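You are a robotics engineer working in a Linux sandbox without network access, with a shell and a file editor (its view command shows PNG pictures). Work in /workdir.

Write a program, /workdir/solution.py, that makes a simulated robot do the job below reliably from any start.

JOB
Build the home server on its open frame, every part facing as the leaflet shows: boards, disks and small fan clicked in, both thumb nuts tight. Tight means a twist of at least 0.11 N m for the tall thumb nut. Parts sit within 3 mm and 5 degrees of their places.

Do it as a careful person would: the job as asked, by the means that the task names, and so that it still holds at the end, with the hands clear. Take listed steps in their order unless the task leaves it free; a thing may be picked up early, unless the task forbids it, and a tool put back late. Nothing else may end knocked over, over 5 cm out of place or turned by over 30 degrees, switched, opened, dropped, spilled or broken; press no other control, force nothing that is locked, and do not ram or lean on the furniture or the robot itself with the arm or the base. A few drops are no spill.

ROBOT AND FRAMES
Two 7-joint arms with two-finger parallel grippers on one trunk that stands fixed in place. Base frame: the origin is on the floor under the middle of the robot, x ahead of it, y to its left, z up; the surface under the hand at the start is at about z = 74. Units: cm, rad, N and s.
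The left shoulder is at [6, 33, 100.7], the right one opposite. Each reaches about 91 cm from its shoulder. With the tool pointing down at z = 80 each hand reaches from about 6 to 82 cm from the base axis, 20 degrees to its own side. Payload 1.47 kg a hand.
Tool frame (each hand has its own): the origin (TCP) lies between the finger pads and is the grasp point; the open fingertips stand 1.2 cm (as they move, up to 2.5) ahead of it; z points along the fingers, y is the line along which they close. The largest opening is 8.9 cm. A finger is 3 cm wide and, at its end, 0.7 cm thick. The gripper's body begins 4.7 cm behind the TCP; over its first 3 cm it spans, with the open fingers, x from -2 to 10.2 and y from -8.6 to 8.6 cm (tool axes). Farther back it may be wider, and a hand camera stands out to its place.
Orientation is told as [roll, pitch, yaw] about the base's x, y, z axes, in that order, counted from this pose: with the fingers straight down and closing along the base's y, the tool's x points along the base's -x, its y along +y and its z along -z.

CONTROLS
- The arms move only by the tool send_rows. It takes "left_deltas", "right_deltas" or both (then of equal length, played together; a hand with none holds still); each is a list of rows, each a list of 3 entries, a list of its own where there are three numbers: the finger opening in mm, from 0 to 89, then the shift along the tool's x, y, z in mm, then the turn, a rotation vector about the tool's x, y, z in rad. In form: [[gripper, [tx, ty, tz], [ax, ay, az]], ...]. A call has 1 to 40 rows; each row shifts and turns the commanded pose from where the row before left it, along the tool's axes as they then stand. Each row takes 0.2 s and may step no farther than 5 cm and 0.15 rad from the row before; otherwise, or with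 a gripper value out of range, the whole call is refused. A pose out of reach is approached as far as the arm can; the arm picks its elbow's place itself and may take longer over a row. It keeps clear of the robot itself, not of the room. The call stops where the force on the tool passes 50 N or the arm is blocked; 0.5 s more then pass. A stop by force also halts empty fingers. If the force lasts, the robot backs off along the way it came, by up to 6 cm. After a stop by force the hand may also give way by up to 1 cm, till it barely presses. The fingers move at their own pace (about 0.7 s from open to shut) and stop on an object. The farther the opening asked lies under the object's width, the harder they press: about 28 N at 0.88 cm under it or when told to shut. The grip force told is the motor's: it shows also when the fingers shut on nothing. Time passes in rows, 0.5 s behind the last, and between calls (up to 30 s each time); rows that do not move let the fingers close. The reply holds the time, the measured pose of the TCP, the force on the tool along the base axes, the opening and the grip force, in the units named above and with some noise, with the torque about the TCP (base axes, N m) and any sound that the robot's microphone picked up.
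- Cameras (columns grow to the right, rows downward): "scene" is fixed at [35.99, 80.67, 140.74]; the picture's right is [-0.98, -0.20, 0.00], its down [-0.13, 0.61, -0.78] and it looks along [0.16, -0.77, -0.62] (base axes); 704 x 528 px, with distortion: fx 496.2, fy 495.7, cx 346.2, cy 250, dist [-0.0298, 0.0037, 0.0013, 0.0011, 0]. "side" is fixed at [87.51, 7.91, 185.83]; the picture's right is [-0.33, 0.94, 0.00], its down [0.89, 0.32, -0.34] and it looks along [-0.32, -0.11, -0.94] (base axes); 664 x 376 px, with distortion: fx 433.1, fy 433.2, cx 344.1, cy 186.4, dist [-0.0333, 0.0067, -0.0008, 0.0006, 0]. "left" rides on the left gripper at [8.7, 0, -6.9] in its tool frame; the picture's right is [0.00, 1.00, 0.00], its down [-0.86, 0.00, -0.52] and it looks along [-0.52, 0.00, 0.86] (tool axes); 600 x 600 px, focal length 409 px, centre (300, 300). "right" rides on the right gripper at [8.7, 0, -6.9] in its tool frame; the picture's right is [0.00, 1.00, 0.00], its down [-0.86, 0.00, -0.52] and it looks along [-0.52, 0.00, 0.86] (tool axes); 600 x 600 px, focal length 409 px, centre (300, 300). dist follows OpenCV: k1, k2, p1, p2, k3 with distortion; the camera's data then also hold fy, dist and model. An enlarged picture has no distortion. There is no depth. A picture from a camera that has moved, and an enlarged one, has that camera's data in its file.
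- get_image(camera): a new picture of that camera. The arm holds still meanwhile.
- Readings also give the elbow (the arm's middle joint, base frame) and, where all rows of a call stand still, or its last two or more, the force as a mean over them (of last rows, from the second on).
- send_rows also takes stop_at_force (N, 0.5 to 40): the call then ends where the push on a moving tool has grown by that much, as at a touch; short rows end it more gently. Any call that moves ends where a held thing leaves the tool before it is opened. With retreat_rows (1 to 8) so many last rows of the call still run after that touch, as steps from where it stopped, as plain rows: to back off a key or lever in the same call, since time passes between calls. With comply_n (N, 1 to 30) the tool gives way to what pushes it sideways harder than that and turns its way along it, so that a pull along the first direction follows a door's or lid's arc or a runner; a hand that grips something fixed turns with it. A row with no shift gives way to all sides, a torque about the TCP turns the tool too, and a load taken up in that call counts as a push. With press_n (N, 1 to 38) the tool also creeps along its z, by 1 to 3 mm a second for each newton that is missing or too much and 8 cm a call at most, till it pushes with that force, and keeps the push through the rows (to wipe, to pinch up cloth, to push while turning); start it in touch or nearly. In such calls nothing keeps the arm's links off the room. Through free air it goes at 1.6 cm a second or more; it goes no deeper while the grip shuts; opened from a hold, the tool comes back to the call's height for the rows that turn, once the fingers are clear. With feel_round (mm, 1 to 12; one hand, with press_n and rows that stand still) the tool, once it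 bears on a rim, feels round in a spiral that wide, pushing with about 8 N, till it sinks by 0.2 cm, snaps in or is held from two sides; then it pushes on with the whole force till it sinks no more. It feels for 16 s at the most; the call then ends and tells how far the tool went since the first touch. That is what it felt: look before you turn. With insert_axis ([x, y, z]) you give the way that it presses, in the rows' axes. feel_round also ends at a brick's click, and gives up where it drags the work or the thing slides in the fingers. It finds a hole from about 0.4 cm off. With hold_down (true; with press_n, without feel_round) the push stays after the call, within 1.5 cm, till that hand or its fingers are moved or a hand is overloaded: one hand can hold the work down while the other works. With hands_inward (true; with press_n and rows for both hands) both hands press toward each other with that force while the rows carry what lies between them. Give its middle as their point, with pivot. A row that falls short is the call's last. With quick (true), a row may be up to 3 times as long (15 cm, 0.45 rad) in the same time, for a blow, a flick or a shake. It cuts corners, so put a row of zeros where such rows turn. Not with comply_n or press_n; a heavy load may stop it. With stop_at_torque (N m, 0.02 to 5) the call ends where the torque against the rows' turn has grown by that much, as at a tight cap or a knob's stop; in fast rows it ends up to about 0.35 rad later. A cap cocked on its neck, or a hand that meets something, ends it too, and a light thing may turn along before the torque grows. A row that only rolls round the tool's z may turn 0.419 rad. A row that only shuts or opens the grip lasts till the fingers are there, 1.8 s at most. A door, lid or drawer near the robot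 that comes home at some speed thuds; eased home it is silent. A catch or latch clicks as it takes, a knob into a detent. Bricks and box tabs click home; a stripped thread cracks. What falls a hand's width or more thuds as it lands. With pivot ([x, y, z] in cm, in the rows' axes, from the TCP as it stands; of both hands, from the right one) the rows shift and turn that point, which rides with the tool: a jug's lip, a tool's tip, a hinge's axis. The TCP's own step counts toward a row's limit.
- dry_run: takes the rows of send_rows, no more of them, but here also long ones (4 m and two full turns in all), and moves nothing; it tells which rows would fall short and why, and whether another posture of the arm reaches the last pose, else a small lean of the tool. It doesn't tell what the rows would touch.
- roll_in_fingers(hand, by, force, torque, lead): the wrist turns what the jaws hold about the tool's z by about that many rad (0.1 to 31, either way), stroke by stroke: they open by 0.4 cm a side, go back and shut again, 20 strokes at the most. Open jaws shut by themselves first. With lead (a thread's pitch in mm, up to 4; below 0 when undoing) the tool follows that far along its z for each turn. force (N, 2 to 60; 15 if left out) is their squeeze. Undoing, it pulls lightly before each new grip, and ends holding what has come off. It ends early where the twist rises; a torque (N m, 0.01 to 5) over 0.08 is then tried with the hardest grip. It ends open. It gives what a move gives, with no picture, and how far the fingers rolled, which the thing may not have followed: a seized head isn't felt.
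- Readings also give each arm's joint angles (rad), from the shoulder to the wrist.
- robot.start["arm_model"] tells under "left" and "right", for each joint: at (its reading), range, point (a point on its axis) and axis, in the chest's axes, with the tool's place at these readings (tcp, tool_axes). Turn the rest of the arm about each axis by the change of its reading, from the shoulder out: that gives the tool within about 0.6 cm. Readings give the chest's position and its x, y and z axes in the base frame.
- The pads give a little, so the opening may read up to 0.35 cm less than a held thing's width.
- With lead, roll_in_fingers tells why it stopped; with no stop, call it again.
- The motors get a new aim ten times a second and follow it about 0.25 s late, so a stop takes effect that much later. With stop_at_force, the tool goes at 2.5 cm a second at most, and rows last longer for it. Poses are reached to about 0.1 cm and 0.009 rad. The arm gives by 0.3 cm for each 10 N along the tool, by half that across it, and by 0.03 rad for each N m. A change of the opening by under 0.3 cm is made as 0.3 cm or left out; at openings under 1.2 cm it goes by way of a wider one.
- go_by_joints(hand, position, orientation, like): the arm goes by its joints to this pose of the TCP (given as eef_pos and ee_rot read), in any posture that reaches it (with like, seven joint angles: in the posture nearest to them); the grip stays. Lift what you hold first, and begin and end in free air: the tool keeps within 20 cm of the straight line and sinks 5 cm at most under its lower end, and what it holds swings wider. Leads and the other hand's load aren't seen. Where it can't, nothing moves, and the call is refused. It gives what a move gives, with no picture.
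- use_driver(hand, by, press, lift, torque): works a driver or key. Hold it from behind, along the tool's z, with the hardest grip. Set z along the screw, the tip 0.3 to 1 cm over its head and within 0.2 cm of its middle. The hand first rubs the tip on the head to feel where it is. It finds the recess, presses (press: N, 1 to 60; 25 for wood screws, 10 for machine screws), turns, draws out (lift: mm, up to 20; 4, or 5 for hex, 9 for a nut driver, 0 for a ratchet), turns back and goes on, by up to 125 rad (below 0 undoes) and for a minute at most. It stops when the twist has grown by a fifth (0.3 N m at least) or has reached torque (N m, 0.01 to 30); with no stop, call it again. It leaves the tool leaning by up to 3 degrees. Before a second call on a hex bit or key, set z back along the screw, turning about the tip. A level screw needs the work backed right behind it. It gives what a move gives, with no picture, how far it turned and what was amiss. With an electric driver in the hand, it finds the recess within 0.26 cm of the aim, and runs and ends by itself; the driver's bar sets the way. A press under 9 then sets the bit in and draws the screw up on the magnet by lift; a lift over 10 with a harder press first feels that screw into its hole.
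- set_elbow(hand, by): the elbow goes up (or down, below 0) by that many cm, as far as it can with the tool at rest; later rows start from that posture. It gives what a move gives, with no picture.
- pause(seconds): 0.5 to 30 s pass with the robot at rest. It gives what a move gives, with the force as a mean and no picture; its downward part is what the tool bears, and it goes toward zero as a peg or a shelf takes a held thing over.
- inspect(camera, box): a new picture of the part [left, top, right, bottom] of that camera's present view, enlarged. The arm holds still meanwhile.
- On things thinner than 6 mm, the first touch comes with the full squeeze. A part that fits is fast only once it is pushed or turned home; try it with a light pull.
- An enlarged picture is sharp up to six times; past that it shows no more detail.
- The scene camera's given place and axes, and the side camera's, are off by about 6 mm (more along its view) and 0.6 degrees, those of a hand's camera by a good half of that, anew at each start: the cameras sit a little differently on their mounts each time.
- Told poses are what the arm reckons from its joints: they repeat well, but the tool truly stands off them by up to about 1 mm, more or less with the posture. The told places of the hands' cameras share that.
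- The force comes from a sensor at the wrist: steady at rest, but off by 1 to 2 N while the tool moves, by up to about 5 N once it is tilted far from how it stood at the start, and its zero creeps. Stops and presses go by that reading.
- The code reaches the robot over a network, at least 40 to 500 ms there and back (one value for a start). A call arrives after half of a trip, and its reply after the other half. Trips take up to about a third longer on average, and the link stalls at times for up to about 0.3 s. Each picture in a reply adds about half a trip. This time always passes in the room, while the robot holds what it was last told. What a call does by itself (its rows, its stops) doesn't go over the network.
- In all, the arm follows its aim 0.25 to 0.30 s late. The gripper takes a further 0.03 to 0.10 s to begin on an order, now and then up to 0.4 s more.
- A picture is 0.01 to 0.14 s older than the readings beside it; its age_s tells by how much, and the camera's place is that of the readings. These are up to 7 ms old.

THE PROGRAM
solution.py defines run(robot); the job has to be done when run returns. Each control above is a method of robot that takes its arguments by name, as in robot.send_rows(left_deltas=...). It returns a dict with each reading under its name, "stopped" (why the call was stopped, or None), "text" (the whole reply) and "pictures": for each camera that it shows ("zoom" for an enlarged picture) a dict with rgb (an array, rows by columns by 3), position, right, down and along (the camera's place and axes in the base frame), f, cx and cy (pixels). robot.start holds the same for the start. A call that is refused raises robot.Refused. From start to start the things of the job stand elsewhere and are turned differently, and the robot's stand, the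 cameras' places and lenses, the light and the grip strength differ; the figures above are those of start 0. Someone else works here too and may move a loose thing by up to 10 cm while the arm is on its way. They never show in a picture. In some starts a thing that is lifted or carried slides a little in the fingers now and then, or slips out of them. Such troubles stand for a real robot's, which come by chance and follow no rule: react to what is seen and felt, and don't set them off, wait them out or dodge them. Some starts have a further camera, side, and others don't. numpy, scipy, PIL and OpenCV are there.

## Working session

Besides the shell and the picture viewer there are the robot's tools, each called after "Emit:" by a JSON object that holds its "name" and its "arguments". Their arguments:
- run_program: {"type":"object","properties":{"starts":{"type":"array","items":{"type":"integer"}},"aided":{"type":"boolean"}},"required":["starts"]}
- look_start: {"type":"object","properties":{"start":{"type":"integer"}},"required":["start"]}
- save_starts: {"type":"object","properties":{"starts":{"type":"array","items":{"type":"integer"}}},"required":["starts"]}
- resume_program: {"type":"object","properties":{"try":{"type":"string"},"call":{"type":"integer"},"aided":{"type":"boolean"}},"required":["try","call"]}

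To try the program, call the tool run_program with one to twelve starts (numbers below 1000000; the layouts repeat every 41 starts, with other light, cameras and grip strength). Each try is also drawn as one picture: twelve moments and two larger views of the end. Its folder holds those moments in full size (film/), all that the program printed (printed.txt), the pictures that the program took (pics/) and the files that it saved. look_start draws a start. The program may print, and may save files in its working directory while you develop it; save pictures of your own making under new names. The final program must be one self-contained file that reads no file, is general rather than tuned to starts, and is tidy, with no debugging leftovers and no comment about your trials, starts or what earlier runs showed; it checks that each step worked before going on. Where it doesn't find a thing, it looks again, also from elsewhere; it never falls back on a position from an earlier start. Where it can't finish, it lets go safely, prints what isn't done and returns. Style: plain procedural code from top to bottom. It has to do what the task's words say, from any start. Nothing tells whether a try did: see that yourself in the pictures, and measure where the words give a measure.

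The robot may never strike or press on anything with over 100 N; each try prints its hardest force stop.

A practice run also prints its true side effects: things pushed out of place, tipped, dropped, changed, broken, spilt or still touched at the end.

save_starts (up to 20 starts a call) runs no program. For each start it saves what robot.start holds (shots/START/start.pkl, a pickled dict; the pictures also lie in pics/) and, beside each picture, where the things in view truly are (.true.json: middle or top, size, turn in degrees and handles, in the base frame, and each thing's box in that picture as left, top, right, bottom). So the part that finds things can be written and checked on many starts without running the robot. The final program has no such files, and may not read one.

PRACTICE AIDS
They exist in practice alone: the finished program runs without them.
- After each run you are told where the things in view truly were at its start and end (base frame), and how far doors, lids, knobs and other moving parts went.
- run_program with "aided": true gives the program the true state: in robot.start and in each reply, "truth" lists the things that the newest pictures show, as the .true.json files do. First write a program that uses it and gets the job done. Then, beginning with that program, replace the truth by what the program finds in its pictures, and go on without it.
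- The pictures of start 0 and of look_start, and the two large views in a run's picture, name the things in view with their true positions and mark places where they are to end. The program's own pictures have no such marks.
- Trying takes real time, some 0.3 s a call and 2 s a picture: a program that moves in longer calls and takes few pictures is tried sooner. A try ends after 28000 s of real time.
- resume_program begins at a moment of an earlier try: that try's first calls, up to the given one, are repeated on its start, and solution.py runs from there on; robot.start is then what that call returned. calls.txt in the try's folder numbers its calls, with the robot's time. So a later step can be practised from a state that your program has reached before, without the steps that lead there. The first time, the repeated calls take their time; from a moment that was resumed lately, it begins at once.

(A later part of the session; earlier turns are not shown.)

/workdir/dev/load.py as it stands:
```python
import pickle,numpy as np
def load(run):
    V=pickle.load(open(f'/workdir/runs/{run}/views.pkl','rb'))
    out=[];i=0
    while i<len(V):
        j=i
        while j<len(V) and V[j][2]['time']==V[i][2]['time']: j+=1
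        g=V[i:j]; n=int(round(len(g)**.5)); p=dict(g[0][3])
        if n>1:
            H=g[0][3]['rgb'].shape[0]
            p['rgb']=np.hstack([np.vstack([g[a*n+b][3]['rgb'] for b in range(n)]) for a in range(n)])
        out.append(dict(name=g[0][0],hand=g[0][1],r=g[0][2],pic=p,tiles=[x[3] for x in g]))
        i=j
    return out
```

```bash
cd /workdir; cat src/87_* src/90_*
```

```text
# ---------------------------------------------------------------- fitting a part in

NUT_TORQUE = 0.16
UPRIGHT_REACH = 70.0
HARDEST_PUSH, SAG = 42.0, 0.42


def look_at_server(job, view, seat):
    frame = job['frame']
    before = frame['T']
    share = fit(frame, [view], job['things'], [0.3, 0.3, 1e-4, 1e-5, 1e-5, 0.02], before @ seat, (0.6, 0.3, 0.15, 0.1))
    note('server', round(share, 2), frame['seen'], told_change(before @ seat, frame['T'] @ seat)) #D
    if share < SEEN:
        put_at(frame, before)
        if frame['seen'] >= 30:
            raise Trouble('the frame is not where it was')


def side_view(job, hand):
    """The parked hand's picture of what this hand holds, set right by the server that shows in it."""
    frame = job['frame']
    view, twin = picture(job, other_hand(hand), corners_of(job[hand]['held']), 7.0), copy_at(frame, frame['T'])
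    others = without(job['things'], *group_of(frame))
    share = fit(twin, [view], others, [0.3] * 3 + [1e-5] * 3, reaches=(0.6, 0.3, 0.15, 0.1))
    note('side', round(share, 2), twin['seen'], told_change(frame['T'], twin['T'])) #D
    if share > SEEN:
        view['T'] = frame['T'] @ inverse(twin['T']) @ view['T']
    return view


def check_facing(item, view):
    """A part with a yellow mark must not show it in another of the places where it could be."""
    form, eye = item['shape'], view['T'][:3, 3]

    def yellowness(T, spot):
        column, row = np.clip(project(view, apply(T, spot))[0], 3, PICTURE_SIZE - 4).astype(int)
        patch = view['log'][row - 3:row + 4, column - 3:column + 4].mean((0, 1))
        return opponent(patch)[1] * (unit(eye - apply(T, spot)) @ T[:3, 2] > 0.2)

    for spot in ((form['low'] + form['high']) / 2)[form['material'] == MATERIALS.index('yellow')]:
        note('facing', round(yellowness(item['T'], spot), 2), np.round([yellowness(T, spot) for T in look_alikes(item, item['T'])], 2)) #D
        if max(yellowness(T, spot) for T in look_alikes(item, item['T'])) > max(yellowness(item['T'], spot), 0) + 0.45:
            raise Trouble('the %s faces the wrong way' % item['kind'])


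def look_at_seat(job, hand, seat):
    """Finds the server and the held part in the same picture."""
    item = job[hand]['held']
    view = picture(job, hand, np.vstack([corners_of(item), apply(job['frame']['T'] @ seat, corners(item['shape']))]), 4.0)
    look_at_server(job, view, seat)
    side = side_view(job, hand)
    look_in_hand(job, hand, view, side)
    check_facing(item, view)
    STATE['calls'] -= 1; snap(job, 'seat ' + item['kind'], view, [item] + group_of(job['frame'])); STATE['calls'] += 1 #D
    snap(job, 'side ' + item['kind'], side, [item] + group_of(job['frame'])) #D


def press(job, hand, force, **options):
    """Pushes straight down with this force."""
    here = tool(job, hand)
    return play(job, hand, [here] * 4, press_n=force, insert_axis=list(-here[2, :3]), **options)


def lower_in(job, hand, step, seat):
    """Lines the held part up over its seat and lowers it into it, feeling for the way in if it meets a rim."""
    item, frame, slide = job[hand]['held'], job['frame'], step['slide']

    def over(height):
        return raised(frame['T'] @ seat, height) @ inverse(job[hand]['in hand'])

    def height():
        return (middle_of(item) - apply(frame['T'] @ seat, item['shape']['middle']))[2]

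    def told(name): note(name, told_change(np.eye(4), inverse(frame['T'] @ seat) @ item['T']), force_on(job, hand), job['clicks']) #D
    bring(job, hand, raised(frame['T'] @ seat, slide + 3.0))
    for _ in range(3):
        look_at_seat(job, hand, seat)
        move(job, hand, over(slide + 2.0), over(slide + 0.5), step=0.5, stop_at_force=6)
        look_at_seat(job, hand, seat)
        trim(job, hand, over(slide + 0.5))
        move(job, hand, over(-0.6), step=0.12, stop_at_force=5)
        told('touch') #D
        if height() > max(step['rim'], slide - 0.3) or item['kind'] == 'processor' and height() > step['rim']:
            press(job, hand, 8, feel_round=4)
            told('felt') #D
        for _ in range(0 if item['kind'] == 'nut' else 4):
            before = height()
            press(job, hand, 10, comply_n=2)
            told('pushed') #D
            if before - height() < 0.1 or job['clicks']:
                break
        if height() < step['rim'] + 0.08 or job['clicks']:
            return
        move(job, hand, raised(tool(job, hand), slide + 1.0), over(slide + 3.0), step=0.5, stop_at_force=20)
    raise Trouble('the %s does not go into its place' % item['kind'])


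def pressing_poses(point, closings):
    """Tool poses in which the shut fingers bear on a point from above, as they close along one of these lines."""
    poses = []
    for closing, way, lean in itertools.product(closings, [1, -1], np.radians([0, -15, 15, -30, 30, -45, 45])):
        edge = np.sign(lean) * FINGER_HALF * np.cos(lean) * (1 - abs(lean) / 0.78) * np.cross(way * closing, -UP)
        poses.append(shift(*edge) @ tool_at_tip(point, way * closing, -UP, lean, 0))
    return np.array(poses)


def bear_down(job, hand):
    """Pushes down, harder step by step, till a click is heard. Under load the arm sags away from its shoulder,
    so it aims as much toward it, and each step takes out the drift and the side force that are left."""
    start, zero, sent = tool(job, hand)[:3, 3], force_on(job, hand), np.zeros(3)
    way = SAG * unit((job[hand]['model']['points'][0] - start) * [1, 1, 0]) - UP
    for _ in range(16):
        here, felt = tool(job, hand), force_on(job, hand) - zero
        if job['clicks'] or felt[2] > HARDEST_PUSH or start[2] - here[2, 3] > 0.7:
            break
        aside = (0.7 * (start - here[:3, 3]) + 0.02 * felt) * [1, 1, 0]
        step = way * np.clip(0.025 * (HARDEST_PUSH + 4 - felt[2]), 0.15, 0.45) + aside
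        if play(job, hand, [pose(step / 2) @ here] + [pose(step) @ here] * 3)['stopped']:
            return
        sent += step
        note('pressed', tool(job, hand)[:3, 3] - start, force_on(job, hand), job['clicks']) #D
    move(job, hand, pose(-sent) @ tool(job, hand), step=0.6)


def click_in(job, hand, item, point):
    """Presses a part with the shut fingers till it is heard to click."""
    poses = pressing_poses(apply(item['T'], point), item['T'][:3, [1] if item['kind'] == 'board' else [0, 1]].T)
    costs = pose_costs(job, hand, raised(poses, 0.1), np.zeros(len(poses)), job['things'])
    if not np.isfinite(costs.min()):
        raise Trouble('the %s cannot be pressed' % item['kind'])
    goal = poses[np.argmin(costs + [0.3 * difference(T, tool(job, hand))[1] for T in poses])]
    set_fingers(job, hand, 0)
    go(job, hand, raised(goal, 2.5))
    move(job, hand, raised(goal, 0.9), step=0.5, stop_at_force=5)
    trim(job, hand, raised(goal, 0.9))
    move(job, hand, raised(goal, -0.5), step=0.15, stop_at_force=4)
    note('tip', told_change(goal, tool(job, hand)), force_on(job, hand), goal[:3, 2]) #D
    if not -0.4 < (tool(job, hand) - goal)[2, 3] < 0.55:
        raise Trouble('the %s does not sit as it should' % item['kind'])
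    bear_down(job, hand)
    withdraw(job, hand)
    if not job['clicks']:
        raise Trouble('the %s did not click' % item['kind'])


def screw_down(job, hand):
    """Turns the held nut till it is tight."""
    job[hand]['held'] = None
    for _ in range(3):
        reply = take_in(job, job['robot'].roll_in_fingers(hand=hand, by=25, force=20, torque=NUT_TORQUE, lead=1.0))
        job[hand]['asked'] = opening_of(job, hand)
        note('rolled', reply.get('fingers rolled'), reply['stopped']) #D
        if reply['stopped']:
            break
    if 'torque' not in str(reply['stopped']):
        raise Trouble('the nut did not come tight')


def check_seat(job, hand, item, step):
    """Looks whether a part that was let go sits in its seat."""
    view = picture(job, hand, corners_of(item), 4.0)
    look_at_server(job, view, step['seat'])
    item['T'] = nearest_goal(job, item, step)
    before = item['T'] #D
    share = fit(item, [view], job['things'], [0.05, 0.05, 0.2, 0.02, 0.02, 0.02], reaches=(0.4, 0.2, 0.1))
    note('SEATED', item['kind'], round(share, 2), item['seen'], told_change(before, item['T'])) #D
    snap(job, 'in ' + item['kind'], view, [item]) #D
    if item['seen'] >= 12 and (share < SEEN or not is_seated(job, item, step)):
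        raise Trouble('the %s does not sit as it should' % item['kind'])


def slides(job, item):
    """The best few shifts by which a part may slide to where it can be gripped, with their costs."""
    others, (front, right, left) = without(job['things'], item), job['table']
    snug, found = min(clearance(item['shape'], raised(item['T'], 0.2), others)[0], 0) - 0.15, []
    for heading, length in itertools.product(np.radians(range(0, 360, 15)), (1.5, 3, 5, 8, 12)):
        step = length * np.array([np.cos(heading), np.sin(heading), 0])
        end = middle_of(item) + step
        path = [pose(share * step + 0.2 * UP) @ item['T'] for share in np.linspace(0, 1, 7)]
        if end[0] > front + 4 and right + 4 < end[1] < left - 4:
            found.append((step, 0.3 * length + 40 * max(snug - clearance(item['shape'], path, others).min(), 0)
                          + max(np.linalg.norm(toward_shoulder(job, end)) - UPRIGHT_REACH, 0) + np.random.uniform(0, 2)))
    steps, costs = zip(*sorted(found, key=lambda each: each[1])[:50])
    ends = [pose(step) @ item['T'] for step in steps]
    grips = [grip for grip in job['grips'][item['kind']] if comes_down(grip, item['T'][2, :3]) and grip['cost'] < 3]
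    gripping = np.hstack([cost_table(job, hand, item, ends, grips, 0.75) for hand in HANDS]).min(1, initial=12)
    return sorted(zip(steps, costs + gripping), key=lambda each: each[1])[:12]


def way_to_drag(job, item):
    """The hand, the pose of its shut fingers on top of a part, and the shift that best frees the part."""
    middle, others, ways = middle_of(item), without(job['things'], item), []
    top = middle + UP * (20 - cast(middle + 20 * UP, -UP[None], [item])[0][0])
    poses = pressing_poses(top, [apply(turn(0, 0, angle), [1, 0, 0]) for angle in np.radians(range(0, 180, 30))])
    for hand, (step, cost) in itertools.product(HANDS, slides(job, item)):
        costs = sum(pose_costs(job, hand, pose(share * step + 0.1 * UP) @ poses, np.zeros(len(poses)), others)
                    for share in (0, 0.5, 1))
        ways.append((cost + costs.min() / 3, [(hand, poses[costs.argmin()], step)]))
    return cheapest(*ways)[1]


def drag_free(job, item):
    """Sets the shut fingers lightly on a part that cannot be gripped, and slides it to where there is more room."""
    for hand, goal, step in way_to_drag(job, item):
        note('DRAG', hand, goal[:3, 3], step, goal[:3, 2]) #D
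        before = middle_of(item)
        travel(job, hand, hover_over(goal))
        look_closely(job, hand, item, AT_REST[item['uneven']])
        goal = pose(middle_of(item) - before) @ goal
        set_fingers(job, hand, 0)
        move(job, hand, raised(goal, 3.0), raised(goal, -0.5), step=0.2, stop_at_force=3)
        here = tool(job, hand)
        play(job, hand, [here] * 3 + steps_between(here, pose(step) @ here, 0.4), press_n=5, comply_n=9,
             insert_axis=list(-here[2, :3]))
        note('dragged', told_change(here, tool(job, hand)), force_on(job, hand)) #D
        put_at(item, pose((tool(job, hand) - here)[:3, 3] * [1, 1, 0]) @ item['T'])
        withdraw(job, hand)


def pull_frame(job, point):
    """Slides the frame a little toward the nearer arm, if that cannot reach straight down at this point."""
    frame, toward = job['frame'], toward_shoulder(job, point)
    if np.linalg.norm(toward) < UPRIGHT_REACH:
        return
    pull = unit(toward) * min(np.linalg.norm(toward) - UPRIGHT_REACH + 1.0, 4.3)
    legs = cheapest(*[(cost + abs(np.cross(frame['T'][:3, :3] @ grip['T'][:3, 3], unit(pull))[2]), [(hand, grip)])
                      for hand, takes in ways_to_take(job, frame).items() for grip, cost in zip(*takes)])[1]
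    for hand, grip in legs:
        note('PULL', hand, pull, grip['T'][:3, 3], grip['T'][:3, 2], grip['width']) #D
        grasp(job, hand, frame, grip)
        job[hand]['held'] = None
        move(job, hand, pose(pull) @ tool(job, hand), step=0.2, stop_at_force=25)
        note('pulled', force_on(job, hand)) #D
        put_at(frame, pose(pull) @ frame['T'])
        open_up(job, hand)
        withdraw(job, hand)
        look_again(job)


# ---------------------------------------------------------------- the job

ATTEMPTS = 8


def part_in_the_way(job, item):
    """A loose part that keeps the hands from this one and can be put aside, with the leg that does it."""
    parts = [each for each in without(job['loose'], item) if each['kind'] in GRIP_PLACES and among(each, job['things'])]
    for other in sorted(parts, key=lambda each: np.linalg.norm(middle_of(each) - middle_of(item)))[:4]:
        if way_aside(dict(job, things=without(job['things'], other)), item)[1]:
            level_nut(other)
            for leg in way_aside(job, other)[1]:
                return other, leg
    return None, None


def make_room(job, item):
    """For a part that cannot be gripped, puts aside what is in the way or else slides the part out."""
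    other, leg = part_in_the_way(job, item)
    if not other:
        drag_free(job, item)
        raise Trouble('there was no way to take hold of the %s' % item['kind'])
    hand, grip, T = leg
    pick_up(job, hand, other, grip)
    put_down(job, hand, T)


def fetch(job, item, step):
    """Gets a part into a hand that can fit it in. Returns that hand and the part's pose on the frame."""
    for leg in range(6):
        level_nut(item)
        goals = goals_of(job, step)
        legs = plan(job, item, goals, REGRIP * (1 + leg))
        if not legs:
            make_room(job, item)
            continue
        (hand, grip, T), *further = legs
        pick_up(job, hand, item, grip)
        for taker, grip, goal in further:
            hand_over(job, hand, T, grip)
            hand, T = taker, goal
        if among(T, goals):
            return hand, inverse(job['frame']['T']) @ T
        put_down(job, hand, T)
        if np.abs(T[2, :3]).max() < 0.99:
            look_again(job, item)
    raise Trouble('the %s cannot be brought to its place' % item['kind'])


def fit_nut(job, item, step):
    """A nut that stands on its stud already is not lifted off again."""
    pull_frame(job, goals_of(job, step)[0][:3, 3])
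    legs = plan(job, item, goals_of(job, step), np.inf) if is_seated(job, item, step, 0.7) else []
    if legs and fit_for_seat(item, legs[0][1]):
        hand, grip, _ = legs[0]
        grasp(job, hand, item, grip)
    else:
        hand, seat = fetch(job, item, step)
        lower_in(job, hand, step, seat)
    screw_down(job, hand)
    withdraw(job, hand)
    check_seat(job, hand, item, step)


def fit_part(job, item, step):
    hand, seat = fetch(job, item, step)
    lower_in(job, hand, step, seat)
    open_up(job, hand)
    withdraw(job, hand)
    item['T'] = job['frame']['T'] @ seat
    if not step['point']:
        check_seat(job, hand, item, step)
    elif not job['clicks']:
        click_in(job, hand, item, step['point'])


def mount(job, step):
    """Does one step of the leaflet. After a mishap it frees the hands, finds all things anew and begins again."""
    kind, job['clicks'] = step['kind'], 0
    for hand in HANDS:
        job[hand]['shunned'] = []
    item = max((each for each in job['loose'] if each['kind'] == kind), key=lambda each: among(each, job['things']))
    item['seat'] = step['seat']
    for attempt in range(ATTEMPTS):
        try:
            if attempt:
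                free_hands(job)
                if step['point'] and job['clicks']:
                    break
                look_again(job, item, ASIDES[(attempt - 1) % len(ASIDES)])
            if not among(item, job['things']):
                raise Trouble('the %s is not to be seen' % kind)
            if kind == 'nut':
                fit_nut(job, item, step)
            elif step['point'] or not is_seated(job, item, step):
                fit_part(job, item, step)
            break
        except (Trouble, job['robot'].Refused) as trouble:
            print('Mishap: %s.' % trouble)
            note('TROUBLE', kind, trouble) #D
    else:
        raise Trouble('the %s could not be fitted' % kind)
    item['T'] = nearest_goal(job, item, step)
    job['frame']['mounted'].append(item)
    job['loose'], job['things'] = without(job['loose'], item), without(job['things'], item) + [item]


def run(robot):
    job, steps = begin(robot), leaflet_steps()
    try:
        take_stock(job)
        while steps:
            mount(job, steps[0])
            steps.pop(0)
    except (Trouble, robot.Refused) as trouble:
        print('Stopped, as %s.' % trouble)
    try:
        free_hands(job)
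        for hand in HANDS:
            park(job, hand)
    except (Trouble, robot.Refused) as trouble:
        print('The hands are not clear, as %s.' % trouble)
    print('Not done: %s.' % ', '.join(step['kind'] for step in steps) if steps else 'The server is built.')
```

```bash
cd /workdir; python3 dev/build.py; cat dev/q2.py; echo ------; cat dev/q1.py; echo -----; cat dev/w1.py; echo ----; cat dev/w4.py; echo ----; cat dev/f1.py; echo; cat dev/spy.py; cat dev/x2.py; cat dev/x3.py
```

```text
2086 lines
from w5 import *
import lib; lib.note=lambda *a:None
job,views,s=wload('022_start32',66); fresh(job,None); job['now']={h+'_gripper_width':8.9 for h in HANDS}
find_things(job,views,job['loose'])
b=job['loose'][0]; print(told_pose(b), b['T'][:3,2], job['table'])
print([ (t['kind'],middle_of(t).round(1)) for t in job['things'] if t['kind'] in('leaflet','cooler','processor','frame')], [t['T'][:3,3] for t in job['things'] if t['kind']=='leaflet'])
for askew in (False,True):
    w=ways_to_take(job,b,askew)
    print(askew,{h:(len(g),np.isfinite(c).sum(),c.min()) for h,(g,c) in w.items()})
g=ways_to_take(job,b,True)['left'][0]
P=b['T']@np.array([x['T'] for x in g]); m=job['left']['model']
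for nm,path in (('at',P),('raised',raised(P,8.)),('hover',hover_over(P))):
    j,r=postures(m,path); print(nm,r.sum(),np.isfinite(strain(j))[r].sum(), j[r,3].max() if r.any() else None)
print('clear',(clearance(hand_shape(3.3),P,job['bounds'][1:],0.8)>0.02).sum(),len(P))
print('spots',len(spots(job,b,[pose(axes=b['T'][:3,:3])])),len(spots(job,b,[UPRIGHT])))
for d in (2,4,6,8,10):
    bb=copy_at(b,shift(-d,0,0)@b['T']); j2=dict(job,things=without(job['things'],b))
    print(d,[ways_to_take(j2,bb,a)['left'][1].min() for a in(False,True)])
for a in (15,30,45,60,-15,-30,-45,-60):
    c=pose(middle_of(b)); bb=copy_at(b,c@turn(0,0,np.radians(a))@inverse(c)@b['T']); j2=dict(job,things=without(job['things'],b))
    print('turn',a,[ways_to_take(j2,bb,a)['left'][1].min() for a in(False,True)])
------
from w5 import *
import lib
job,views,s=wload('022_start32',66)
ims=tile(views,(71,35,76),15,n=4,size=330)
# start 34, card
import glob,json
V=[]
for f in sorted(glob.glob('/workdir/runs/021_start34/pics/*.json'))[-22:]:
    d=json.load(open(f)); d['rgb']=np.array(Image.open(f[:-5]+'.png').convert('RGB'))
    if d['rgb'].shape[0]==600 and 'right' in d: V.append(mkview(d))
ims+=tile(V,(83.4,5.2,74.7),14,n=4,size=330)
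save('q1',ims,4,330)
-----
from lib import *
def wload(run,n):
    d=pickle.load(open(f'/workdir/runs/{run}/w{n:03d}.pkl','rb'))
    for v in d['views']:
        v['rgb']=cv2.imdecode(v.pop('png'),1); v['log']=np.log(v['rgb'].astype(np.float32)+8)
    d['job']['grips']={k:grips_on(k) for k in GRIP_PLACES}
    return d['job'],d['views'],d['suspect']
def crops(views,p,r=6,out='a',cols=5):
    ims=[]
    for i,v in enumerate(views):
        px,d=project(v,np.array(p,float)); s=int(r*v['f']/d)
        if np.all(px>0) and np.all(px<600):
            im=np.pad(v['rgb'],((300,300),(300,300),(0,0))); x,y=px.astype(int)+300
            ims.append((str(i),cv2.resize(im[y-s:y+s,x-s:x+s],(360,360),interpolation=cv2.INTER_CUBIC)))
    save(out,ims,cols,360)
if __name__=='__main__':
    job,views,suspect=wload(sys.argv[1],int(sys.argv[2])); crops(views,eval(sys.argv[3]),8)
----
# re-runs the search on saved recovery views: w4.py run:n ...
from w1 import *
import lib
def note(*a):
    if a[0] not in('found',) or a[1]==K: print('  ',*a)
lib.note=note
def fresh(job,s):
    for h in HANDS: job[h]['model']['walls']=(job['table'][1]-9,job['table'][2]+9)
    for it in job['things']+job['loose']+[s]:
        if it and it['kind'] in SHAPES: it['shape']=SHAPES[it['kind']]
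if __name__=='__main__':
  for a in sys.argv[1:]:
    run,n=a.split(':'); job,views,s=wload(run,int(n)); fresh(job,s); K=s['kind'] if s else None; t0=time.time(); print(a,K)
    find_things(job,views,[job['frame']]+job['loose'],s); print('   t',round(time.time()-t0))
----
# runs the built dev program on the stand-in, with perception stubbed.  usage: f1.py start[:kind:REST]
import os; os.makedirs('/tmp/f%d'%os.getpid(),exist_ok=True); os.chdir('/tmp/f%d'%os.getpid())
import sys; sys.path.insert(0,'/workdir/dev')
from p1 import offline_job,Fake,np
G={}; exec(compile(open('/workdir/solution.py').read(),'solution.py','exec'),G)
for a in sys.argv[1:]:
    n,*lying=a.split(':'); n=int(n)
    oj,fr=offline_job(n)
    if lying:
        it=[w for w in oj['loose'] if w['kind']==lying[0]][0]; it['T']=G['shift'](62,45,0)@G['resting'](lying[0],G[lying[1]])
    class F(Fake):
        def send_rows(s,**k):
            job=G['JOB']
            if k.get('stop_at_force') in(5,4) and len(k.get('left_deltas',k.get('right_deltas')))>7:
                for h in('left','right'):
                    if h+'_deltas' in k and abs(np.linalg.norm(k[h+'_deltas'][0][1])-1.3)<.25: k[h+'_deltas']=k[h+'_deltas'][:-4]
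            r=Fake.send_rows(s,**k)
            for h in('left','right'):
                if job[h]['held']: s.r[h+'_gripper_width']=r[h+'_gripper_width']=job[h]['width']
                elif G.get('W') and G['W'][0]==h: s.r[h+'_gripper_width']=r[h+'_gripper_width']=max(r[h+'_gripper_width'],G['W'][1])
            if len(k)==1 and len(list(k.values())[0])==4 and list(k.values())[0][0][0]==0: r['text']='heard: snap'
            return r
    def stock(job): job.update({k:oj[k] for k in('things','bare','table','bounds','loose','frame')}); G['JOB']=job
    def fit(item,*a,**k): item['seen']=99; return 1.0
    th=G.setdefault('th',G['take_hold'])
    def hold(job,hand,item,grip,*ap):
        G['W']=(hand,G['as_held'](grip)['width']); th(job,hand,item,grip,*ap); G['W']=None
    G.update(take_stock=stock,fit=fit,take_hold=hold,snap=lambda *a:0,find_things=lambda *a:0,keep_views=lambda *a:0)
    G['run'](F(n)); os.system('grep -E "TROUBLE|PULL" log.txt; tail -1 log.txt; rm log.txt')

import pickle,base64,zlib,time
np.set_printoptions(precision=2,suppress=True,linewidth=250)
STATE=dict(calls=0,t=0,snaps=0)
def note(*a):
    with open('log.txt','a') as f: print('%d %.0f'%(STATE['calls'],STATE['t']),*a,file=f)
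def told_pose(item):
    T=item['T']; return '%s yaw %.1f tilt %.1f'%(middle_of(item),np.degrees(np.arctan2(T[1,0],T[0,0])),np.degrees(np.arccos(np.clip(T[2,2],-1,1))))
def told_change(A,B):
    return '(%.2f %.2f %.2f | %.1f %.1f %.1f)'%(*(B[:3,3]-A[:3,3]),*np.degrees(rotation_vector(B@inverse(A))))
def snap(job,name,view,items):
    im=view['rgb'].copy()
    for it in items:
        L=outline(view,it,job['things'])
        if len(L['points'])<1: continue
        o,s=find_edges(view,L,0.1)
        ok=(s*(np.abs(o)<2*(0.6/L['scale']+0.008)[:,None]+0.02)).max(1)>0.12
        for p,k in zip(L['pixels'],ok): cv2.circle(im,(int((p[0]-.5)*16),int((p[1]-.5)*16)),18,(0,255,0) if k else (255,0,255),-1,cv2.LINE_AA,4)
    cv2.imwrite('s%03d_%s.jpg'%(STATE['calls'],name.replace(' ','_')),im[...,::-1])
    keep=lambda t:dict(kind=t['kind'],T=t['T'])
    pickle.dump(dict(view=dict({k:view[k] for k in('T','f','centre','hand')},png=cv2.imencode('.png',view['rgb'])[1]),tools={h:(tool(job,h),opening_of(job,h)) for h in HANDS},items=[keep(t) for t in items],things=[keep(t) for t in job['things']]),open('v%03d.pkl'%STATE['calls'],'wb'))
def keep_views(job,views,suspect):
    keep=lambda t:dict(kind=t['kind'],T=t['T'])
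    V=[dict({k:v[k] for k in('T','f','centre','hand')},png=cv2.imencode('.png',v['rgb'])[1],hands=v['hands']) for v in views]
    pickle.dump(dict(views=V,job={k:v for k,v in job.items() if k not in('robot','grips','now')},suspect=suspect),open('w%03d.pkl'%STATE['calls'],'wb'))
class Spy:
    def __init__(s,r): s.r=r; s.start=r.start; s.Refused=r.Refused
    def __getattr__(s,name):
        def call(**k):
            STATE['calls']+=1
            try: rep=getattr(s.r,name)(**k)
            except s.Refused as e: note('REFUSED',name,e); STATE['calls']-=1; raise
            STATE['t']=rep.get('time',STATE['t'])
            extra=[l for l in rep['text'].split('\n') if not l.startswith(('time','left_','right_','chest'))]
            h=k.get('hand') or k.get('camera') or ('left' if 'left_deltas' in k else 'right')
            with open('calls.log','a') as f: print(STATE['calls'],STATE['t'],name,h,{a:(len(b) if a.endswith('deltas') else np.round(b,2).tolist() if not isinstance(b,str) else b) for a,b in k.items() if a not in('hand','camera','like')},*[rep.get(h+x) for x in('_eef_pos','_wrist_force','_moment','_gripper_width')],rep.get('stopped'),'|',' / '.join(extra),file=f)
            return rep
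        return call
def checkpoint(job):
    pickle.dump(dict({k:v for k,v in job.items() if k not in('robot','grips')},now={k:v for k,v in job['now'].items() if k not in('pictures','truth')},STATE=STATE),open('c%03d.pkl'%STATE['calls'],'wb')); note('CHECKPOINT')
SAVED=None
def resume(robot):
    if SAVED is None: return None
    job=pickle.loads(zlib.decompress(base64.b64decode(SAVED))); STATE.update(job.pop('STATE'))
    job.update(robot=Spy(robot),grips={kind: grips_on(kind) for kind in GRIP_PLACES})
    for it in job['things']+job['loose']:
        if it['kind'] in SHAPES: it['shape']=SHAPES[it['kind']]
    return job
def run(robot):
    job=resume(robot)
    try:
        if job is None:
            job=begin(Spy(robot)); job['steps']=leaflet_steps(); take_stock(job)
        while job['steps']:
            checkpoint(job); mount(job,job['steps'][0]); job['steps'].pop(0)
    except Trouble as e: print('Stopped',e); note('STOPPED',e)
    free_hands(job)
    for h in HANDS: park(job,h)
    print('left:',[s['kind'] for s in job['steps']])
# practice harness: lets parts fall on purpose to exercise the recovery
ATTEMPTS=4
DROP=dict(when=None,skip=0)
_pick_up,_swing,_look_at_seat,_look_again,_keep_views,_hear=pick_up,swing,look_at_seat,look_again,keep_views,hear
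TRUTH={}
def hear(job,reply):
    for t in reply.get('truth') or []:
        if isinstance(t,dict): TRUTH[(t['name'],tuple(np.round(t['centre'])))]=t
    return _hear(job,reply)
def look_again(job,*a):
    TRUTH.clear(); return _look_again(job,*a)
def keep_views(job,views,suspect):
    job['truth']=list(TRUTH.values()); _keep_views(job,views,suspect)
    if suspect:
        word={'board':'motherboard','small fan':'orange','large fan':'case fan'}.get(suspect['kind'],suspect['kind'])
        note('   TRUE',*[(t['centre'],t['yaw'],t['tilt']) for t in TRUTH.values() if word in t['name']])
def drop(job,hand):
    note('DROP',DROP['when'],job[hand]['held']['kind'],middle_of(job[hand]['held'])); DROP['when']=None
    job['robot'].send_rows(**{hand+'_deltas':[[min(10*job[hand]['width']+15,89),[0,0,0],[0,0,0]]]*3})
    play(job,hand,[tool(job,hand)]*4)
def pick_up(job,hand,item,grip):
    _pick_up(job,hand,item,grip); DROP['skip']-=1
    if DROP['when']=='lift' and DROP['skip']<0: drop(job,hand)
def swing(job,hand,goal,like):
    if DROP['when']=='swing' and DROP['skip']<0 and job[hand]['held']:
        q=joints_of(job,hand); q=q+DROP['share']*(like-q)
        _swing(job,hand,forward(job[hand]['model'],q[None])[0][0],q); drop(job,hand)
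    return _swing(job,hand,goal,like)
def look_at_seat(job,hand,seat):
    if DROP['when']: drop(job,hand)
    _look_at_seat(job,hand,seat)
NEEDS={'board':('processor','memory','cooler','nut','small fan','card'),'processor':('cooler','nut','small fan'),'cooler':('nut','small fan')}
def run(robot):
    job=resume(robot); failed=[]
    if job is None:
        job=begin(Spy(robot)); job['steps']=leaflet_steps(); take_stock(job)
        rng=np.random.default_rng(int(abs(job['frame']['T'][0,3])*1e4))
        for k in rng.choice(14,6,replace=False):
            job['steps'][k]['drop']=dict(when=rng.choice(['lift','swing','seat'],p=[.4,.5,.1]),share=rng.uniform(.3,1),skip=int(job['steps'][k]['kind'] in('nut','card') and rng.random()<.5))
    while job['steps']:
        checkpoint(job); step=job['steps'].pop(0); DROP.update(step.get('drop',dict(when=None)))
        try:
            mount(job,step)
            if 'drop' in step: note('RECOVERED',step['kind'])
        except Trouble as e:
            note('FAILED',step['kind']); failed.append(step['kind'])
            try: free_hands(job)
            except Trouble as e: note('TROUBLE',e)
            job['loose']=without(job['loose'],max((each for each in job['loose'] if each['kind']==step['kind']),key=lambda each: among(each,job['things'])))
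            job['steps']=[s for s in job['steps'] if s['kind'] not in NEEDS.get(step['kind'],())]
    for h in HANDS: park(job,h)
    print('failed:',failed)
```

```bash
cd /workdir; ls runs | tail -40; ls runs/022_start32 | head -80; cat dev/ed.py; cat dev/fake.py
```

```text
019_start0
019_start11
019_start17
019_start19
019_start21
019_start22
019_start24
019_start25
019_start27
019_start28
019_start29
019_start4
020_start42
020_start43
020_start46
020_start47
020_start49
020_start50
020_start52
020_start55
020_start56
020_start61
020_start65
020_start67
021_start30
021_start31
021_start32
021_start33
021_start34
021_start35
021_start36
021_start37
021_start38
021_start39
021_start40
022_start32
022_start34
022_start36
022_start38
022_start40
c066.pkl
calls.log
calls.txt
film
film.png
log.txt
pics
printed.txt
s068_see_board.jpg
s126_see_board.jpg
s186_see_board.jpg
s247_see_board.jpg
s303_see_board.jpg
s359_see_board.jpg
s417_see_board.jpg
s477_see_board.jpg
solution.py
v068.pkl
v126.pkl
v186.pkl
v247.pkl
v303.pkl
v359.pkl
v417.pkl
v477.pkl
w066.pkl
w124.pkl
w184.pkl
w245.pkl
w301.pkl
w357.pkl
w415.pkl
w475.pkl
def sub(f,*pairs):
    p='/workdir/src/'+f if '/' not in f else f; s=open(p).read()
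    for a,b in zip(pairs[::2],pairs[1::2]):
        assert s.count(a)==1,(f,a,s.count(a)); s=s.replace(a,b)
    open(p,'w').write(s)
def between(f,a,b,new):
    p='/workdir/src/'+f; s=open(p).read(); i=s.index(a); j=s.index(b,i) if b else len(s)
    open(p,'w').write(s[:i]+new+s[j:])
# kinematic stand-in for the robot, to catch slips in the code before a real try
from lib import *
class Fake:
    class Refused(Exception): pass
    def __init__(s,n):
        s.start=start_of(n); s.start['truth']=truth(n); s.r=dict(s.start); s.m={h:arm_model(s.start,h) for h in HANDS}; s.n=0
        s.cam={h:inverse(s.tool(h))@camera_pose(s.start['pictures'][h]) for h in HANDS}
    def tool(s,h): return pose(s.r[h+'_eef_pos'],Rotation.from_euler('xyz',s.r[h+'_ee_rot']).as_matrix()@TOOL_DOWN)
    def _set(s,h,T,q):
        q,ok=postures(dict(s.m[h],walls=(-999,999)),[T],q)
        if not ok[0]: print('FAKE unreachable',h,T[:3,3],q)
        s.r[h+'_eef_pos']=list(T[:3,3]); s.r[h+'_ee_rot']=list(Rotation.from_matrix(T[:3,:3]@TOOL_DOWN).as_euler('xyz')); s.r[h+'_joint angles']=list(q[0])
    def send_rows(s,**k):
        for h in HANDS:
            for g,t,a in k.get(h+'_deltas',[]):
                assert np.linalg.norm(t)<=50 and np.linalg.norm(a)<=0.15,(t,a)
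                s._set(h,s.tool(h)@pose(np.array(t)/10,turn(*a)[:3,:3]),np.array(s.r[h+'_joint angles'])); s.r[h+'_gripper_width']=g/10; s.r['time']+=.2
        s.r['time']+=.5; return dict(s.r,text='',stopped=None)
    def go_by_joints(s,hand,position,orientation,like):
        s._set(hand,pose(position,Rotation.from_euler('xyz',orientation).as_matrix()@TOOL_DOWN),np.array(like)); s.r['time']+=2; return dict(s.r,text='',stopped=None)
    def pause(s,seconds): return dict(s.r,text='',stopped=None)
    def roll_in_fingers(s,**k): return dict(s.r,text='',stopped='torque')
    def get_image(s,camera):
        T=s.tool(camera)@s.cam[camera]; p=dict(s.start['pictures'][camera],position=T[:3,3],right=T[:3,0],down=T[:3,1],along=T[:3,2])
        return dict(pictures={camera:p,'zoom':p},text='')
    def inspect(s,camera,box): return s.get_image(camera)
```

```bash
cd /workdir; cat dev/lib.py; cat dev/w5.py; cat dev/p1.py; cd dev; time python3 q2.py; head -40 ../runs/022_start32/log.txt | cut -c1-220
```

```text
import glob,sys,pickle,json,time
sys.path.insert(0,'/workdir/dev')
def note(*a): pass
def snap(*a,**k): pass
def keep_views(*a): pass
_s=open('/workdir/dev/spy.py').read(); exec(_s[_s.index('def told_pose'):_s.index('def snap')])
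for _f in sorted(glob.glob('/workdir/src/*.py')): exec(compile(open(_f).read(),_f,'exec'))
from PIL import Image
from load import load
from mont import mont
from tab import truth
np.set_printoptions(precision=3,suppress=True,linewidth=200)
KIND={'open computer frame':'frame','motherboard':'board','processor':'processor','red memory stick':'memory','copper cooler':'cooler','tall thumb nut':'nut','small orange fan':'small fan','network card':'card','blue disk':'disk','power supply':'power supply','large case fan':'large fan','slotted parts holder':'holder'}
def mkview(p,r=None,hand=None):
    R=np.column_stack([p['right'],p['down'],p['along']]); R=Rotation.from_matrix(R).as_matrix()
    v=dict(T=pose(p['position'],R),f=p['f'],centre=np.array([p['cx'],p['cy']]),rgb=p['rgb'],log=np.log(p['rgb'].astype(np.float32)+8),hands=[])
    if r is not None:
        Tt=pose(r[hand+'_eef_pos'],Rotation.from_euler('xyz',r[hand+'_ee_rot']).as_matrix()@np.diag([-1.,1,-1]))
        v['hands']=[thing('hand',Tt,hand_shape(r[hand+'_gripper_width'],0.35))]
    return v
def true_things(s):
    out=[]
    for t in truth(s):
        k=KIND.get(t['name'])
        if not k: continue
        R=turn(0,0,np.radians(t['yaw']))
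        if k=='nut' or (k=='card' and t['tilt']>45): R=R@turn(np.pi/2,0,0)
        it=thing(k,R); it['T']=pose(np.array(t['centre'])-R[:3,:3]@it['shape']['middle'],R[:3,:3])
        if k=='frame': it['T'][2,3]=74
        it['truth']=t
        out.append(it)
    return out
def draw(view,items,others,reach=0.1,size=None):
    im=view['rgb'].copy()
    for it in items:
        L=outline(view,it,others)
        if len(L['points'])<1: continue
        o,s=find_edges(view,L,reach)
        ok=(s*(np.abs(o)<2*(0.6/L['scale']+0.008)[:,None]+0.02)).max(1)>0.12
        for p,k in zip(L['pixels'],ok):
            cv2.circle(im,(int((p[0]-.5)*16),int((p[1]-.5)*16)),int(14*max(1,im.shape[0]/700)),(0,255,0) if k else (255,0,255),-1,cv2.LINE_AA,4)
    return im
def save(name,ims,cols,w,h=None):
    Image.fromarray(mont(ims,cols,w,h or w)).save(f'/workdir/view/{name}.png')
def undist(p):
    K=np.array([[p['f'],0,p['cx']-.5],[0,p.get('fy',p['f']),p['cy']-.5],[0,0,1]]); K2=K.copy(); K2[1,1]=p['f']
    q=dict(p); q['rgb']=cv2.undistort(p['rgb'],K,np.array(p.get('dist',[0]*5),float),None,K2); return q
def start_of(s): return pickle.load(open(f'/workdir/shots/{s}/start.pkl','rb'))
def survey_of(run):
    d=pickle.load(open(f'/workdir/runs/{run}/survey.pkl','rb'))
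    for v in d['views']: v['log']=np.log(v['rgb'].astype(np.float32)+8)
    return d
def vload(run,n):
    d=pickle.load(open(f'/workdir/runs/{run}/v{n:03d}.pkl','rb')); v=dict(d['view']); v['rgb']=cv2.imdecode(v.pop('png'),1); v['log']=np.log(v['rgb'].astype(np.float32)+8)
    v['hands']=[thing('hand',T,hand_shape(w,0.3)) for T,w in d['tools'].values()]; v['tool'],v['opening']=d['tools'][v['hand']]
    things=[thing(t['kind'],t['T']) for t in d['things']]
    items=[next((w for w in things if w['kind']==t['kind'] and np.allclose(w['T'],t['T'])),None) or thing(t['kind'],t['T']) for t in d['items']]
    return v,items,things
# re-finds and plans on saved recovery views: w5.py run:n ...
from w4 import *
import lib
def prep(a,quiet=True):
    run,n=a.split(':'); job,views,s=wload(run,int(n)); fresh(job,s); job['now']={h+'_gripper_width':8.9 for h in HANDS}
    lib.note=(lambda *a:None) if quiet else (lambda *a: print('  ',*a) if a[0] not in('found','MISSED') or a[1]==s['kind'] else 0)
    for t in job['things']:
        if t['kind']=='leaflet': t['shape']=SHAPES['leaflet stand']
    if not any(t['kind']=='leaflet' for t in job['things']):
        for v in views: study(v,[job['frame']])
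        find_leaflet(job,views)
    steps=[x for x in leaflet_steps() if x['kind']==s['kind']]
    step=steps[min(len([m for m in job['frame']['mounted'] if m['kind']==s['kind']]),len(steps)-1)]; s['seat']=step['seat']
    word={'board':'motherboard','small fan':'orange','large fan':'case fan'}.get(s['kind'],s['kind'])
    if not quiet: print(a,s['kind'],[(t['centre'],t['yaw'],t['tilt']) for t in job.get('truth',[]) if word in t['name']])
    find_things(job,views,[job['frame']]+job['loose'],s)
    return job,views,s,step
def tile(views,p,r,n=5,size=300):
    ims=[]
    for i,v in list(enumerate(views))[::-1]:
        px,d=project(v,np.array(p,float)); s=min(int(r*v['f']/d),290)
        if np.all(px>0) and np.all(px<600) and len(ims)<n:
            im=np.pad(v['rgb'],((300,300),(300,300),(0,0))); x,y=px.astype(int)+300
            ims.append((str(i),cv2.resize(im[y-s:y+s,x-s:x+s],(size,size),interpolation=cv2.INTER_CUBIC)))
    return ims+[('',np.zeros((size,size,3),np.uint8))]*(n-len(ims))
if __name__=='__main__':
    for a in sys.argv[1:]:
        t0=time.time(); prep(a,False); print('   t',round(time.time()-t0),flush=True)
from lib import *
from fake import Fake
def offline_job(s):
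    job=begin(Fake(s)); W=true_things(s)
    fr=job['frame']=[w for w in W if w['kind']=='frame'][0]
    x0=min(middle_of(w)[0] for w in W)
    set_bounds(job,max(x0-5,fr['T'][0,3]-26),-70,75); rows,cols=table_area(job)
    job['bare']=(rows[:,None]>job['table'][0])&(np.abs(cols)<55)[None]
    for w in W:
        if w['kind']=='board': w['T'][2,3]=max(w['T'][2,3],74)
        if w['kind']=='card' and w['T'][2,2]<.5: w['T'][2,3]=74.72
    job['things']=W; job['loose']=[w for w in W if w is not fr]; return job,fr
def route_of(job,item,step):
    out=''
    for leg in range(5):
        level_nut(item); goals=goals_of(job,step)
        try: legs=plan(job,item,goals,REGRIP*(1+leg))
        except Trouble: return out+':FAIL'
        out+=':'
        for hand,grip,T in legs:
            l1=np.degrees(np.arccos(-(item['T']@grip['T'])[2,2]*.99999)); l2=np.degrees(np.arccos(-(T@as_held(grip)['T'])[2,2]*.99999))
            out+=f"{hand[0].upper()}{'t' if grip.get('then') else ''}"+(f"{l1:.0f}/{l2:.0f}" if max(l1,l2)>3 else '')
            item['T']=T
        if among(T,goals): return out
    return out+':LONG'
if __name__=='__main__':
  for s in map(int,sys.argv[1:]):
    job,fr=offline_job(s); out=f'{s:2d}'; t0=time.time()
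    for step in leaflet_steps():
        item=[w for w in job['loose'] if w['kind']==step['kind']][0]; job['loose']=without(job['loose'],item)
        out+=' '+step['kind'][:3]
        if step['kind']=='nut':
            p=goals_of(job,step)[0][:3,3]; out+='[%.1f]'%np.linalg.norm((job[nearer_hand(job,p)]['model']['points'][0]-p)[:2])
        out+=route_of(job,item,step); item['T']=goals_of(job,step)[0]
    print(out,round(time.time()-t0),flush=True)
[71.205 35.076 77.77 ] yaw -170.2 tilt 14.2 [0.241 0.043 0.97 ] (np.float64(40.90000000000008), np.float64(-64.20000000000024), np.float64(64.79999999999853))
[('frame', array([67.5,  0.9, 75.7])), ('leaflet', array([96.8, 24.4, 87.5])), ('cooler', array([53.4, 34.6, 75.8])), ('processor', array([55.3, 26. , 75.4]))] [array([88.681, 24.023, 74.433])]
False {'left': (106, np.int64(0), np.float64(inf)), 'right': (106, np.int64(0), np.float64(inf))}
True {'left': (644, np.int64(4), np.float64(17.440457222054217)), 'right': (644, np.int64(0), np.float64(inf))}
at 4 4 0.9445800361544009
raised 4 4 0.8927057863413489
hover 4 4 0.9289608681397529
clear 644 644
spots 2 0
2 [np.float64(inf), np.float64(16.6875133624922)]
4 [np.float64(inf), np.float64(1.8223869402482804)]
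6 [np.float64(inf), np.float64(1.224106617006611)]
8 [np.float64(1.8259336845461096), np.float64(1.1544300322849306)]
10 [np.float64(0.726632407480623), np.float64(1.1544300322849306)]
turn 15 [np.float64(inf), np.float64(2.474493046856518)]
turn 30 [np.float64(1.2893682859068807), np.float64(1.548412105546935)]
turn 45 [np.float64(0.8033128809269914), np.float64(1.4237703692253683)]
turn 60 [np.float64(0.5623055300578377), np.float64(1.2841204734431966)]
turn -15 [np.float64(inf), np.float64(40.476434600779314)]
turn -30 [np.float64(inf), np.float64(2.5732710328178734)]
turn -45 [np.float64(1.4432816206267234), np.float64(1.6070217396526947)]
turn -60 [np.float64(0.9349586882550501), np.float64(1.422345354782273)]
41 62 found frame 0.63 [67.22  0.95 75.7 ] yaw -83.8 tilt 0.0 False
53 89 mount right [-0.07  0.23 -0.57] [-6.51  3.17 -2.65] [67.61  1.16 75.7 ] yaw -83.6 tilt 0.0
66 110 mount left [-0.08 -0.41 -0.  ] [-3.22 -0.55 -0.65] [67.48  0.94 75.7 ] yaw -83.8 tilt 0.0
66 110 found board 0.82 [71.2  35.08 77.77] yaw -170.2 tilt 14.2 True
66 110 found holder 0.69 [ 54.01 -31.    75.2 ] yaw -93.0 tilt 0.0 False
66 110 found memory 0.68 [ 54.39 -22.66  76.3 ] yaw 86.9 tilt 0.0 False
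66 110 found memory 0.62 [ 54.19 -26.84  76.3 ] yaw 87.0 tilt 0.0 False
66 110 found disk 0.56 [ 53.57 -39.38  78.1 ] yaw 86.8 tilt 0.0 False
66 110 found disk 0.49 [ 53.8 -35.2  78.1] yaw -93.1 tilt 0.0 False
66 110 found power supply 0.83 [ 72.23 -25.91  78.08] yaw -86.1 tilt 0.0 False
66 110 found large fan 0.83 [ 71.32 -37.24  78.  ] yaw 94.4 tilt 0.0 False
66 110 found large fan 0.8 [ 87.78 -20.38  78.  ] yaw 72.3 tilt 0.0 False
66 110 found cooler 0.71 [53.4  34.62 75.77] yaw 104.8 tilt 0.0 False
66 110 found small fan 0.69 [51.14 43.66 74.71] yaw 64.9 tilt 0.0 False
66 110 found card 0.42 [ 53.95 -31.07  77.8 ] yaw -2.9 tilt 1.2 True
66 110 found processor 0.76 [55.34 25.95 75.36] yaw -123.0 tilt 0.0 False
66 110 found nut 0.7 [ 49.25 -13.52  74.82] yaw -165.4 tilt 90.0 False
66 110 found nut 0.69 [46.8   2.96 74.82] yaw 35.2 tilt 90.0 False
66 110 CHECKPOINT
66 110 plan board inf
66 110 DRAG left [71.2  35.08 78.94] [-0.75  1.3   0.  ] [ 0.  0. -1.]
68 142 see board 0.93 536 1 [71.2  35.07 77.75] yaw -170.1 tilt 14.2 moved (-0.01 -0.01 -0.02 | -0.1 0.1 0.1)
71 155 dragged (-0.60 1.11 -0.45 | -0.2 -0.1 -0.2) [ 1.2 -1.8  3.9]
72 157 TROUBLE board there was no way to take hold of the board
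124 232 found frame 0.87 [67.54  1.03 75.7 ] yaw -83.6 tilt 0.0 False
124 232 found holder 0.68 [ 54.  -31.   75.2] yaw -92.9 tilt 0.0 False
124 232 found memory 0.66 [ 54.36 -22.65  76.3 ] yaw 86.8 tilt 0.0 False
124 232 found memory 0.63 [ 54.22 -26.84  76.3 ] yaw 87.1 tilt 0.0 False
124 232 found disk 0.57 [ 53.57 -39.38  78.1 ] yaw 86.9 tilt 0.0 False
124 232 found disk 0.49 [ 53.81 -35.2   78.1 ] yaw -92.9 tilt 0.0 False
124 232 found power supply 0.81 [ 72.23 -25.92  78.08] yaw -86.2 tilt 0.0 False
124 232 found large fan 0.83 [ 71.32 -37.24  78.  ] yaw 94.3 tilt 0.0 False
124 232 found large fan 0.77 [ 87.75 -20.41  78.  ] yaw 72.4 tilt 0.0 False
124 232 found cooler 0.71 [53.41 34.62 75.77] yaw 104.8 tilt 0.0 False
124 232 found small fan 0.7 [51.15 43.64 74.71] yaw 64.9 tilt 0.0 False
124 232 found card 0.41 [ 53.96 -31.07  77.77] yaw -2.9 tilt 1.3 True
124 232 found processor 0.77 [55.38 25.95 75.36] yaw -123.4 tilt 0.0 False
124 232 found nut 0.68 [ 49.22 -13.52  74.82] yaw -165.9 tilt 90.0 False
124 232 found nut 0.7 [46.8   2.95 74.82] yaw 35.8 tilt 90.0 False
124 232    level 0.52 askew 0.81 [0.   0.42 0.26 0.81 0.   0.32 0.   0.  ]
real	0m55.562s
user	0m56.955s
sys	0m0.968s
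```

```bash
cd /workdir; grep -E "board|DRAG|dragged" runs/022_start32/log.txt | cut -c1-200 | head -60; cat runs/022_start32/printed.txt | head
```

```text
66 110 found board 0.82 [71.2  35.08 77.77] yaw -170.2 tilt 14.2 True
66 110 plan board inf
66 110 DRAG left [71.2  35.08 78.94] [-0.75  1.3   0.  ] [ 0.  0. -1.]
68 142 see board 0.93 536 1 [71.2  35.07 77.75] yaw -170.1 tilt 14.2 moved (-0.01 -0.01 -0.02 | -0.1 0.1 0.1)
71 155 dragged (-0.60 1.11 -0.45 | -0.2 -0.1 -0.2) [ 1.2 -1.8  3.9]
72 157 TROUBLE board there was no way to take hold of the board
124 232 found board 0.81 [70.62 36.39 77.76] yaw -174.2 tilt 14.3 True
124 232 plan board inf
124 232 DRAG left [70.62 36.39 78.93] [-1.06  1.06  0.  ] [ 0.  0. -1.]
126 265 see board 0.91 530 1 [70.63 36.38 77.77] yaw -174.2 tilt 14.4 moved (0.01 -0.01 0.01 | -0.2 0.1 0.1)
129 277 dragged (-0.85 0.98 -0.43 | -0.6 -0.3 -0.2) [ 0.9 -2.1  4.2]
130 279 TROUBLE board there was no way to take hold of the board
184 363 found board 0.81 [69.82 37.5  77.76] yaw -176.1 tilt 14.2 True
184 363 plan board inf
184 363 DRAG left [69.82 37.5  78.93] [-0.  -1.5  0. ] [ 0.  0. -1.]
186 396 see board 0.89 525 1 [69.82 37.49 77.76] yaw -176.1 tilt 14.3 moved (-0.01 -0.02 -0.00 | -0.2 0.1 0.1)
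189 408 dragged (0.19 -1.23 -0.41 | 0.2 -0.3 0.2) [-0.2  3.9  4.4]
190 410 TROUBLE board there was no way to take hold of the board
245 496 found board 0.81 [69.8  36.48 77.77] yaw -167.1 tilt 14.3 True
245 496 plan board inf
245 496 DRAG left [69.8  36.48 78.94] [ 1.45 -0.39  0.  ] [ 0.  0. -1.]
247 528 see board 0.94 538 1 [69.82 36.48 77.77] yaw -167.1 tilt 14.3 moved (0.02 -0.01 0.00 | -0.2 -0.0 0.1)
250 540 dragged (1.49 -0.29 -0.44 | -0.0 -0.1 0.0) [-3.   1.4  5.1]
251 542 TROUBLE board there was no way to take hold of the board
301 615 found board 0.81 [71.25 36.18 77.76] yaw -164.9 tilt 14.0 True
301 615 plan board inf
301 615 DRAG left [71.25 36.18 78.93] [1.45 0.39 0.  ] [ 0.  0. -1.]
303 647 see board 0.95 539 1 [71.23 36.17 77.75] yaw -165.0 tilt 14.1 moved (-0.02 -0.01 -0.01 | -0.1 0.1 0.0)
306 659 dragged (1.41 0.35 -0.45 | -0.2 -0.1 0.0) [-2.7  0.1  4.1]
307 661 TROUBLE board there was no way to take hold of the board
357 738 found board 0.8 [72.72 36.55 77.71] yaw -165.4 tilt 13.8 True
357 738 plan board inf
357 738 DRAG left [72.72 36.55 78.88] [0.  1.5 0. ] [ 0.  0. -1.]
359 770 see board 0.95 540 1 [72.73 36.55 77.69] yaw -165.3 tilt 13.8 moved (0.01 -0.00 -0.02 | -0.2 -0.0 0.1)
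362 782 dragged (0.11 1.29 -0.42 | -0.2 -0.3 -0.1) [-0.1 -1.   4.4]
363 784 TROUBLE board there was no way to take hold of the board
415 862 found board 0.8 [72.84 38.05 77.69] yaw -170.9 tilt 13.7 True
415 862 plan board inf
415 862 DRAG left [72.84 38.05 78.86] [-1.45  0.39  0.  ] [ 0.  0. -1.]
417 894 see board 0.94 536 1 [72.89 38.07 77.71] yaw -170.8 tilt 13.6 moved (0.05 0.01 0.03 | -0.1 -0.1 0.1)
420 906 dragged (-1.21 0.25 -0.39 | -0.1 -0.6 0.0) [2.5 0.2 4.2]
421 908 TROUBLE board there was no way to take hold of the board
475 996 found board 0.8 [71.57 38.39 77.69] yaw -172.0 tilt 13.7 True
475 996 plan board inf
475 996 DRAG left [71.57 38.39 78.87] [ 0.39 -1.45  0.  ] [ 0.  0. -1.]
477 1028 see board 0.93 536 1 [71.57 38.38 77.68] yaw -171.9 tilt 13.7 moved (-0.00 -0.01 -0.01 | -0.1 -0.0 0.1)
480 1041 dragged (0.49 -1.20 -0.39 | 0.1 -0.2 0.1) [-1.9  3.7  4.6]
481 1043 TROUBLE board there was no way to take hold of the board
481 1043 STOPPED the board could not be fitted
Mishap: there was no way to take hold of the board.
Mishap: there was no way to take hold of the board.
Mishap: there was no way to take hold of the board.
Mishap: there was no way to take hold of the board.
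Mishap: there was no way to take hold of the board.
Mishap: there was no way to take hold of the board.
Mishap: there was no way to take hold of the board.
Mishap: there was no way to take hold of the board.
Stopped the board could not be fitted
left: ['board', 'processor', 'memory', 'memory', 'cooler', 'nut', 'nut', 'small fan', 'card', 'disk', 'disk', 'power supply', 'large fan', 'large fan']
```

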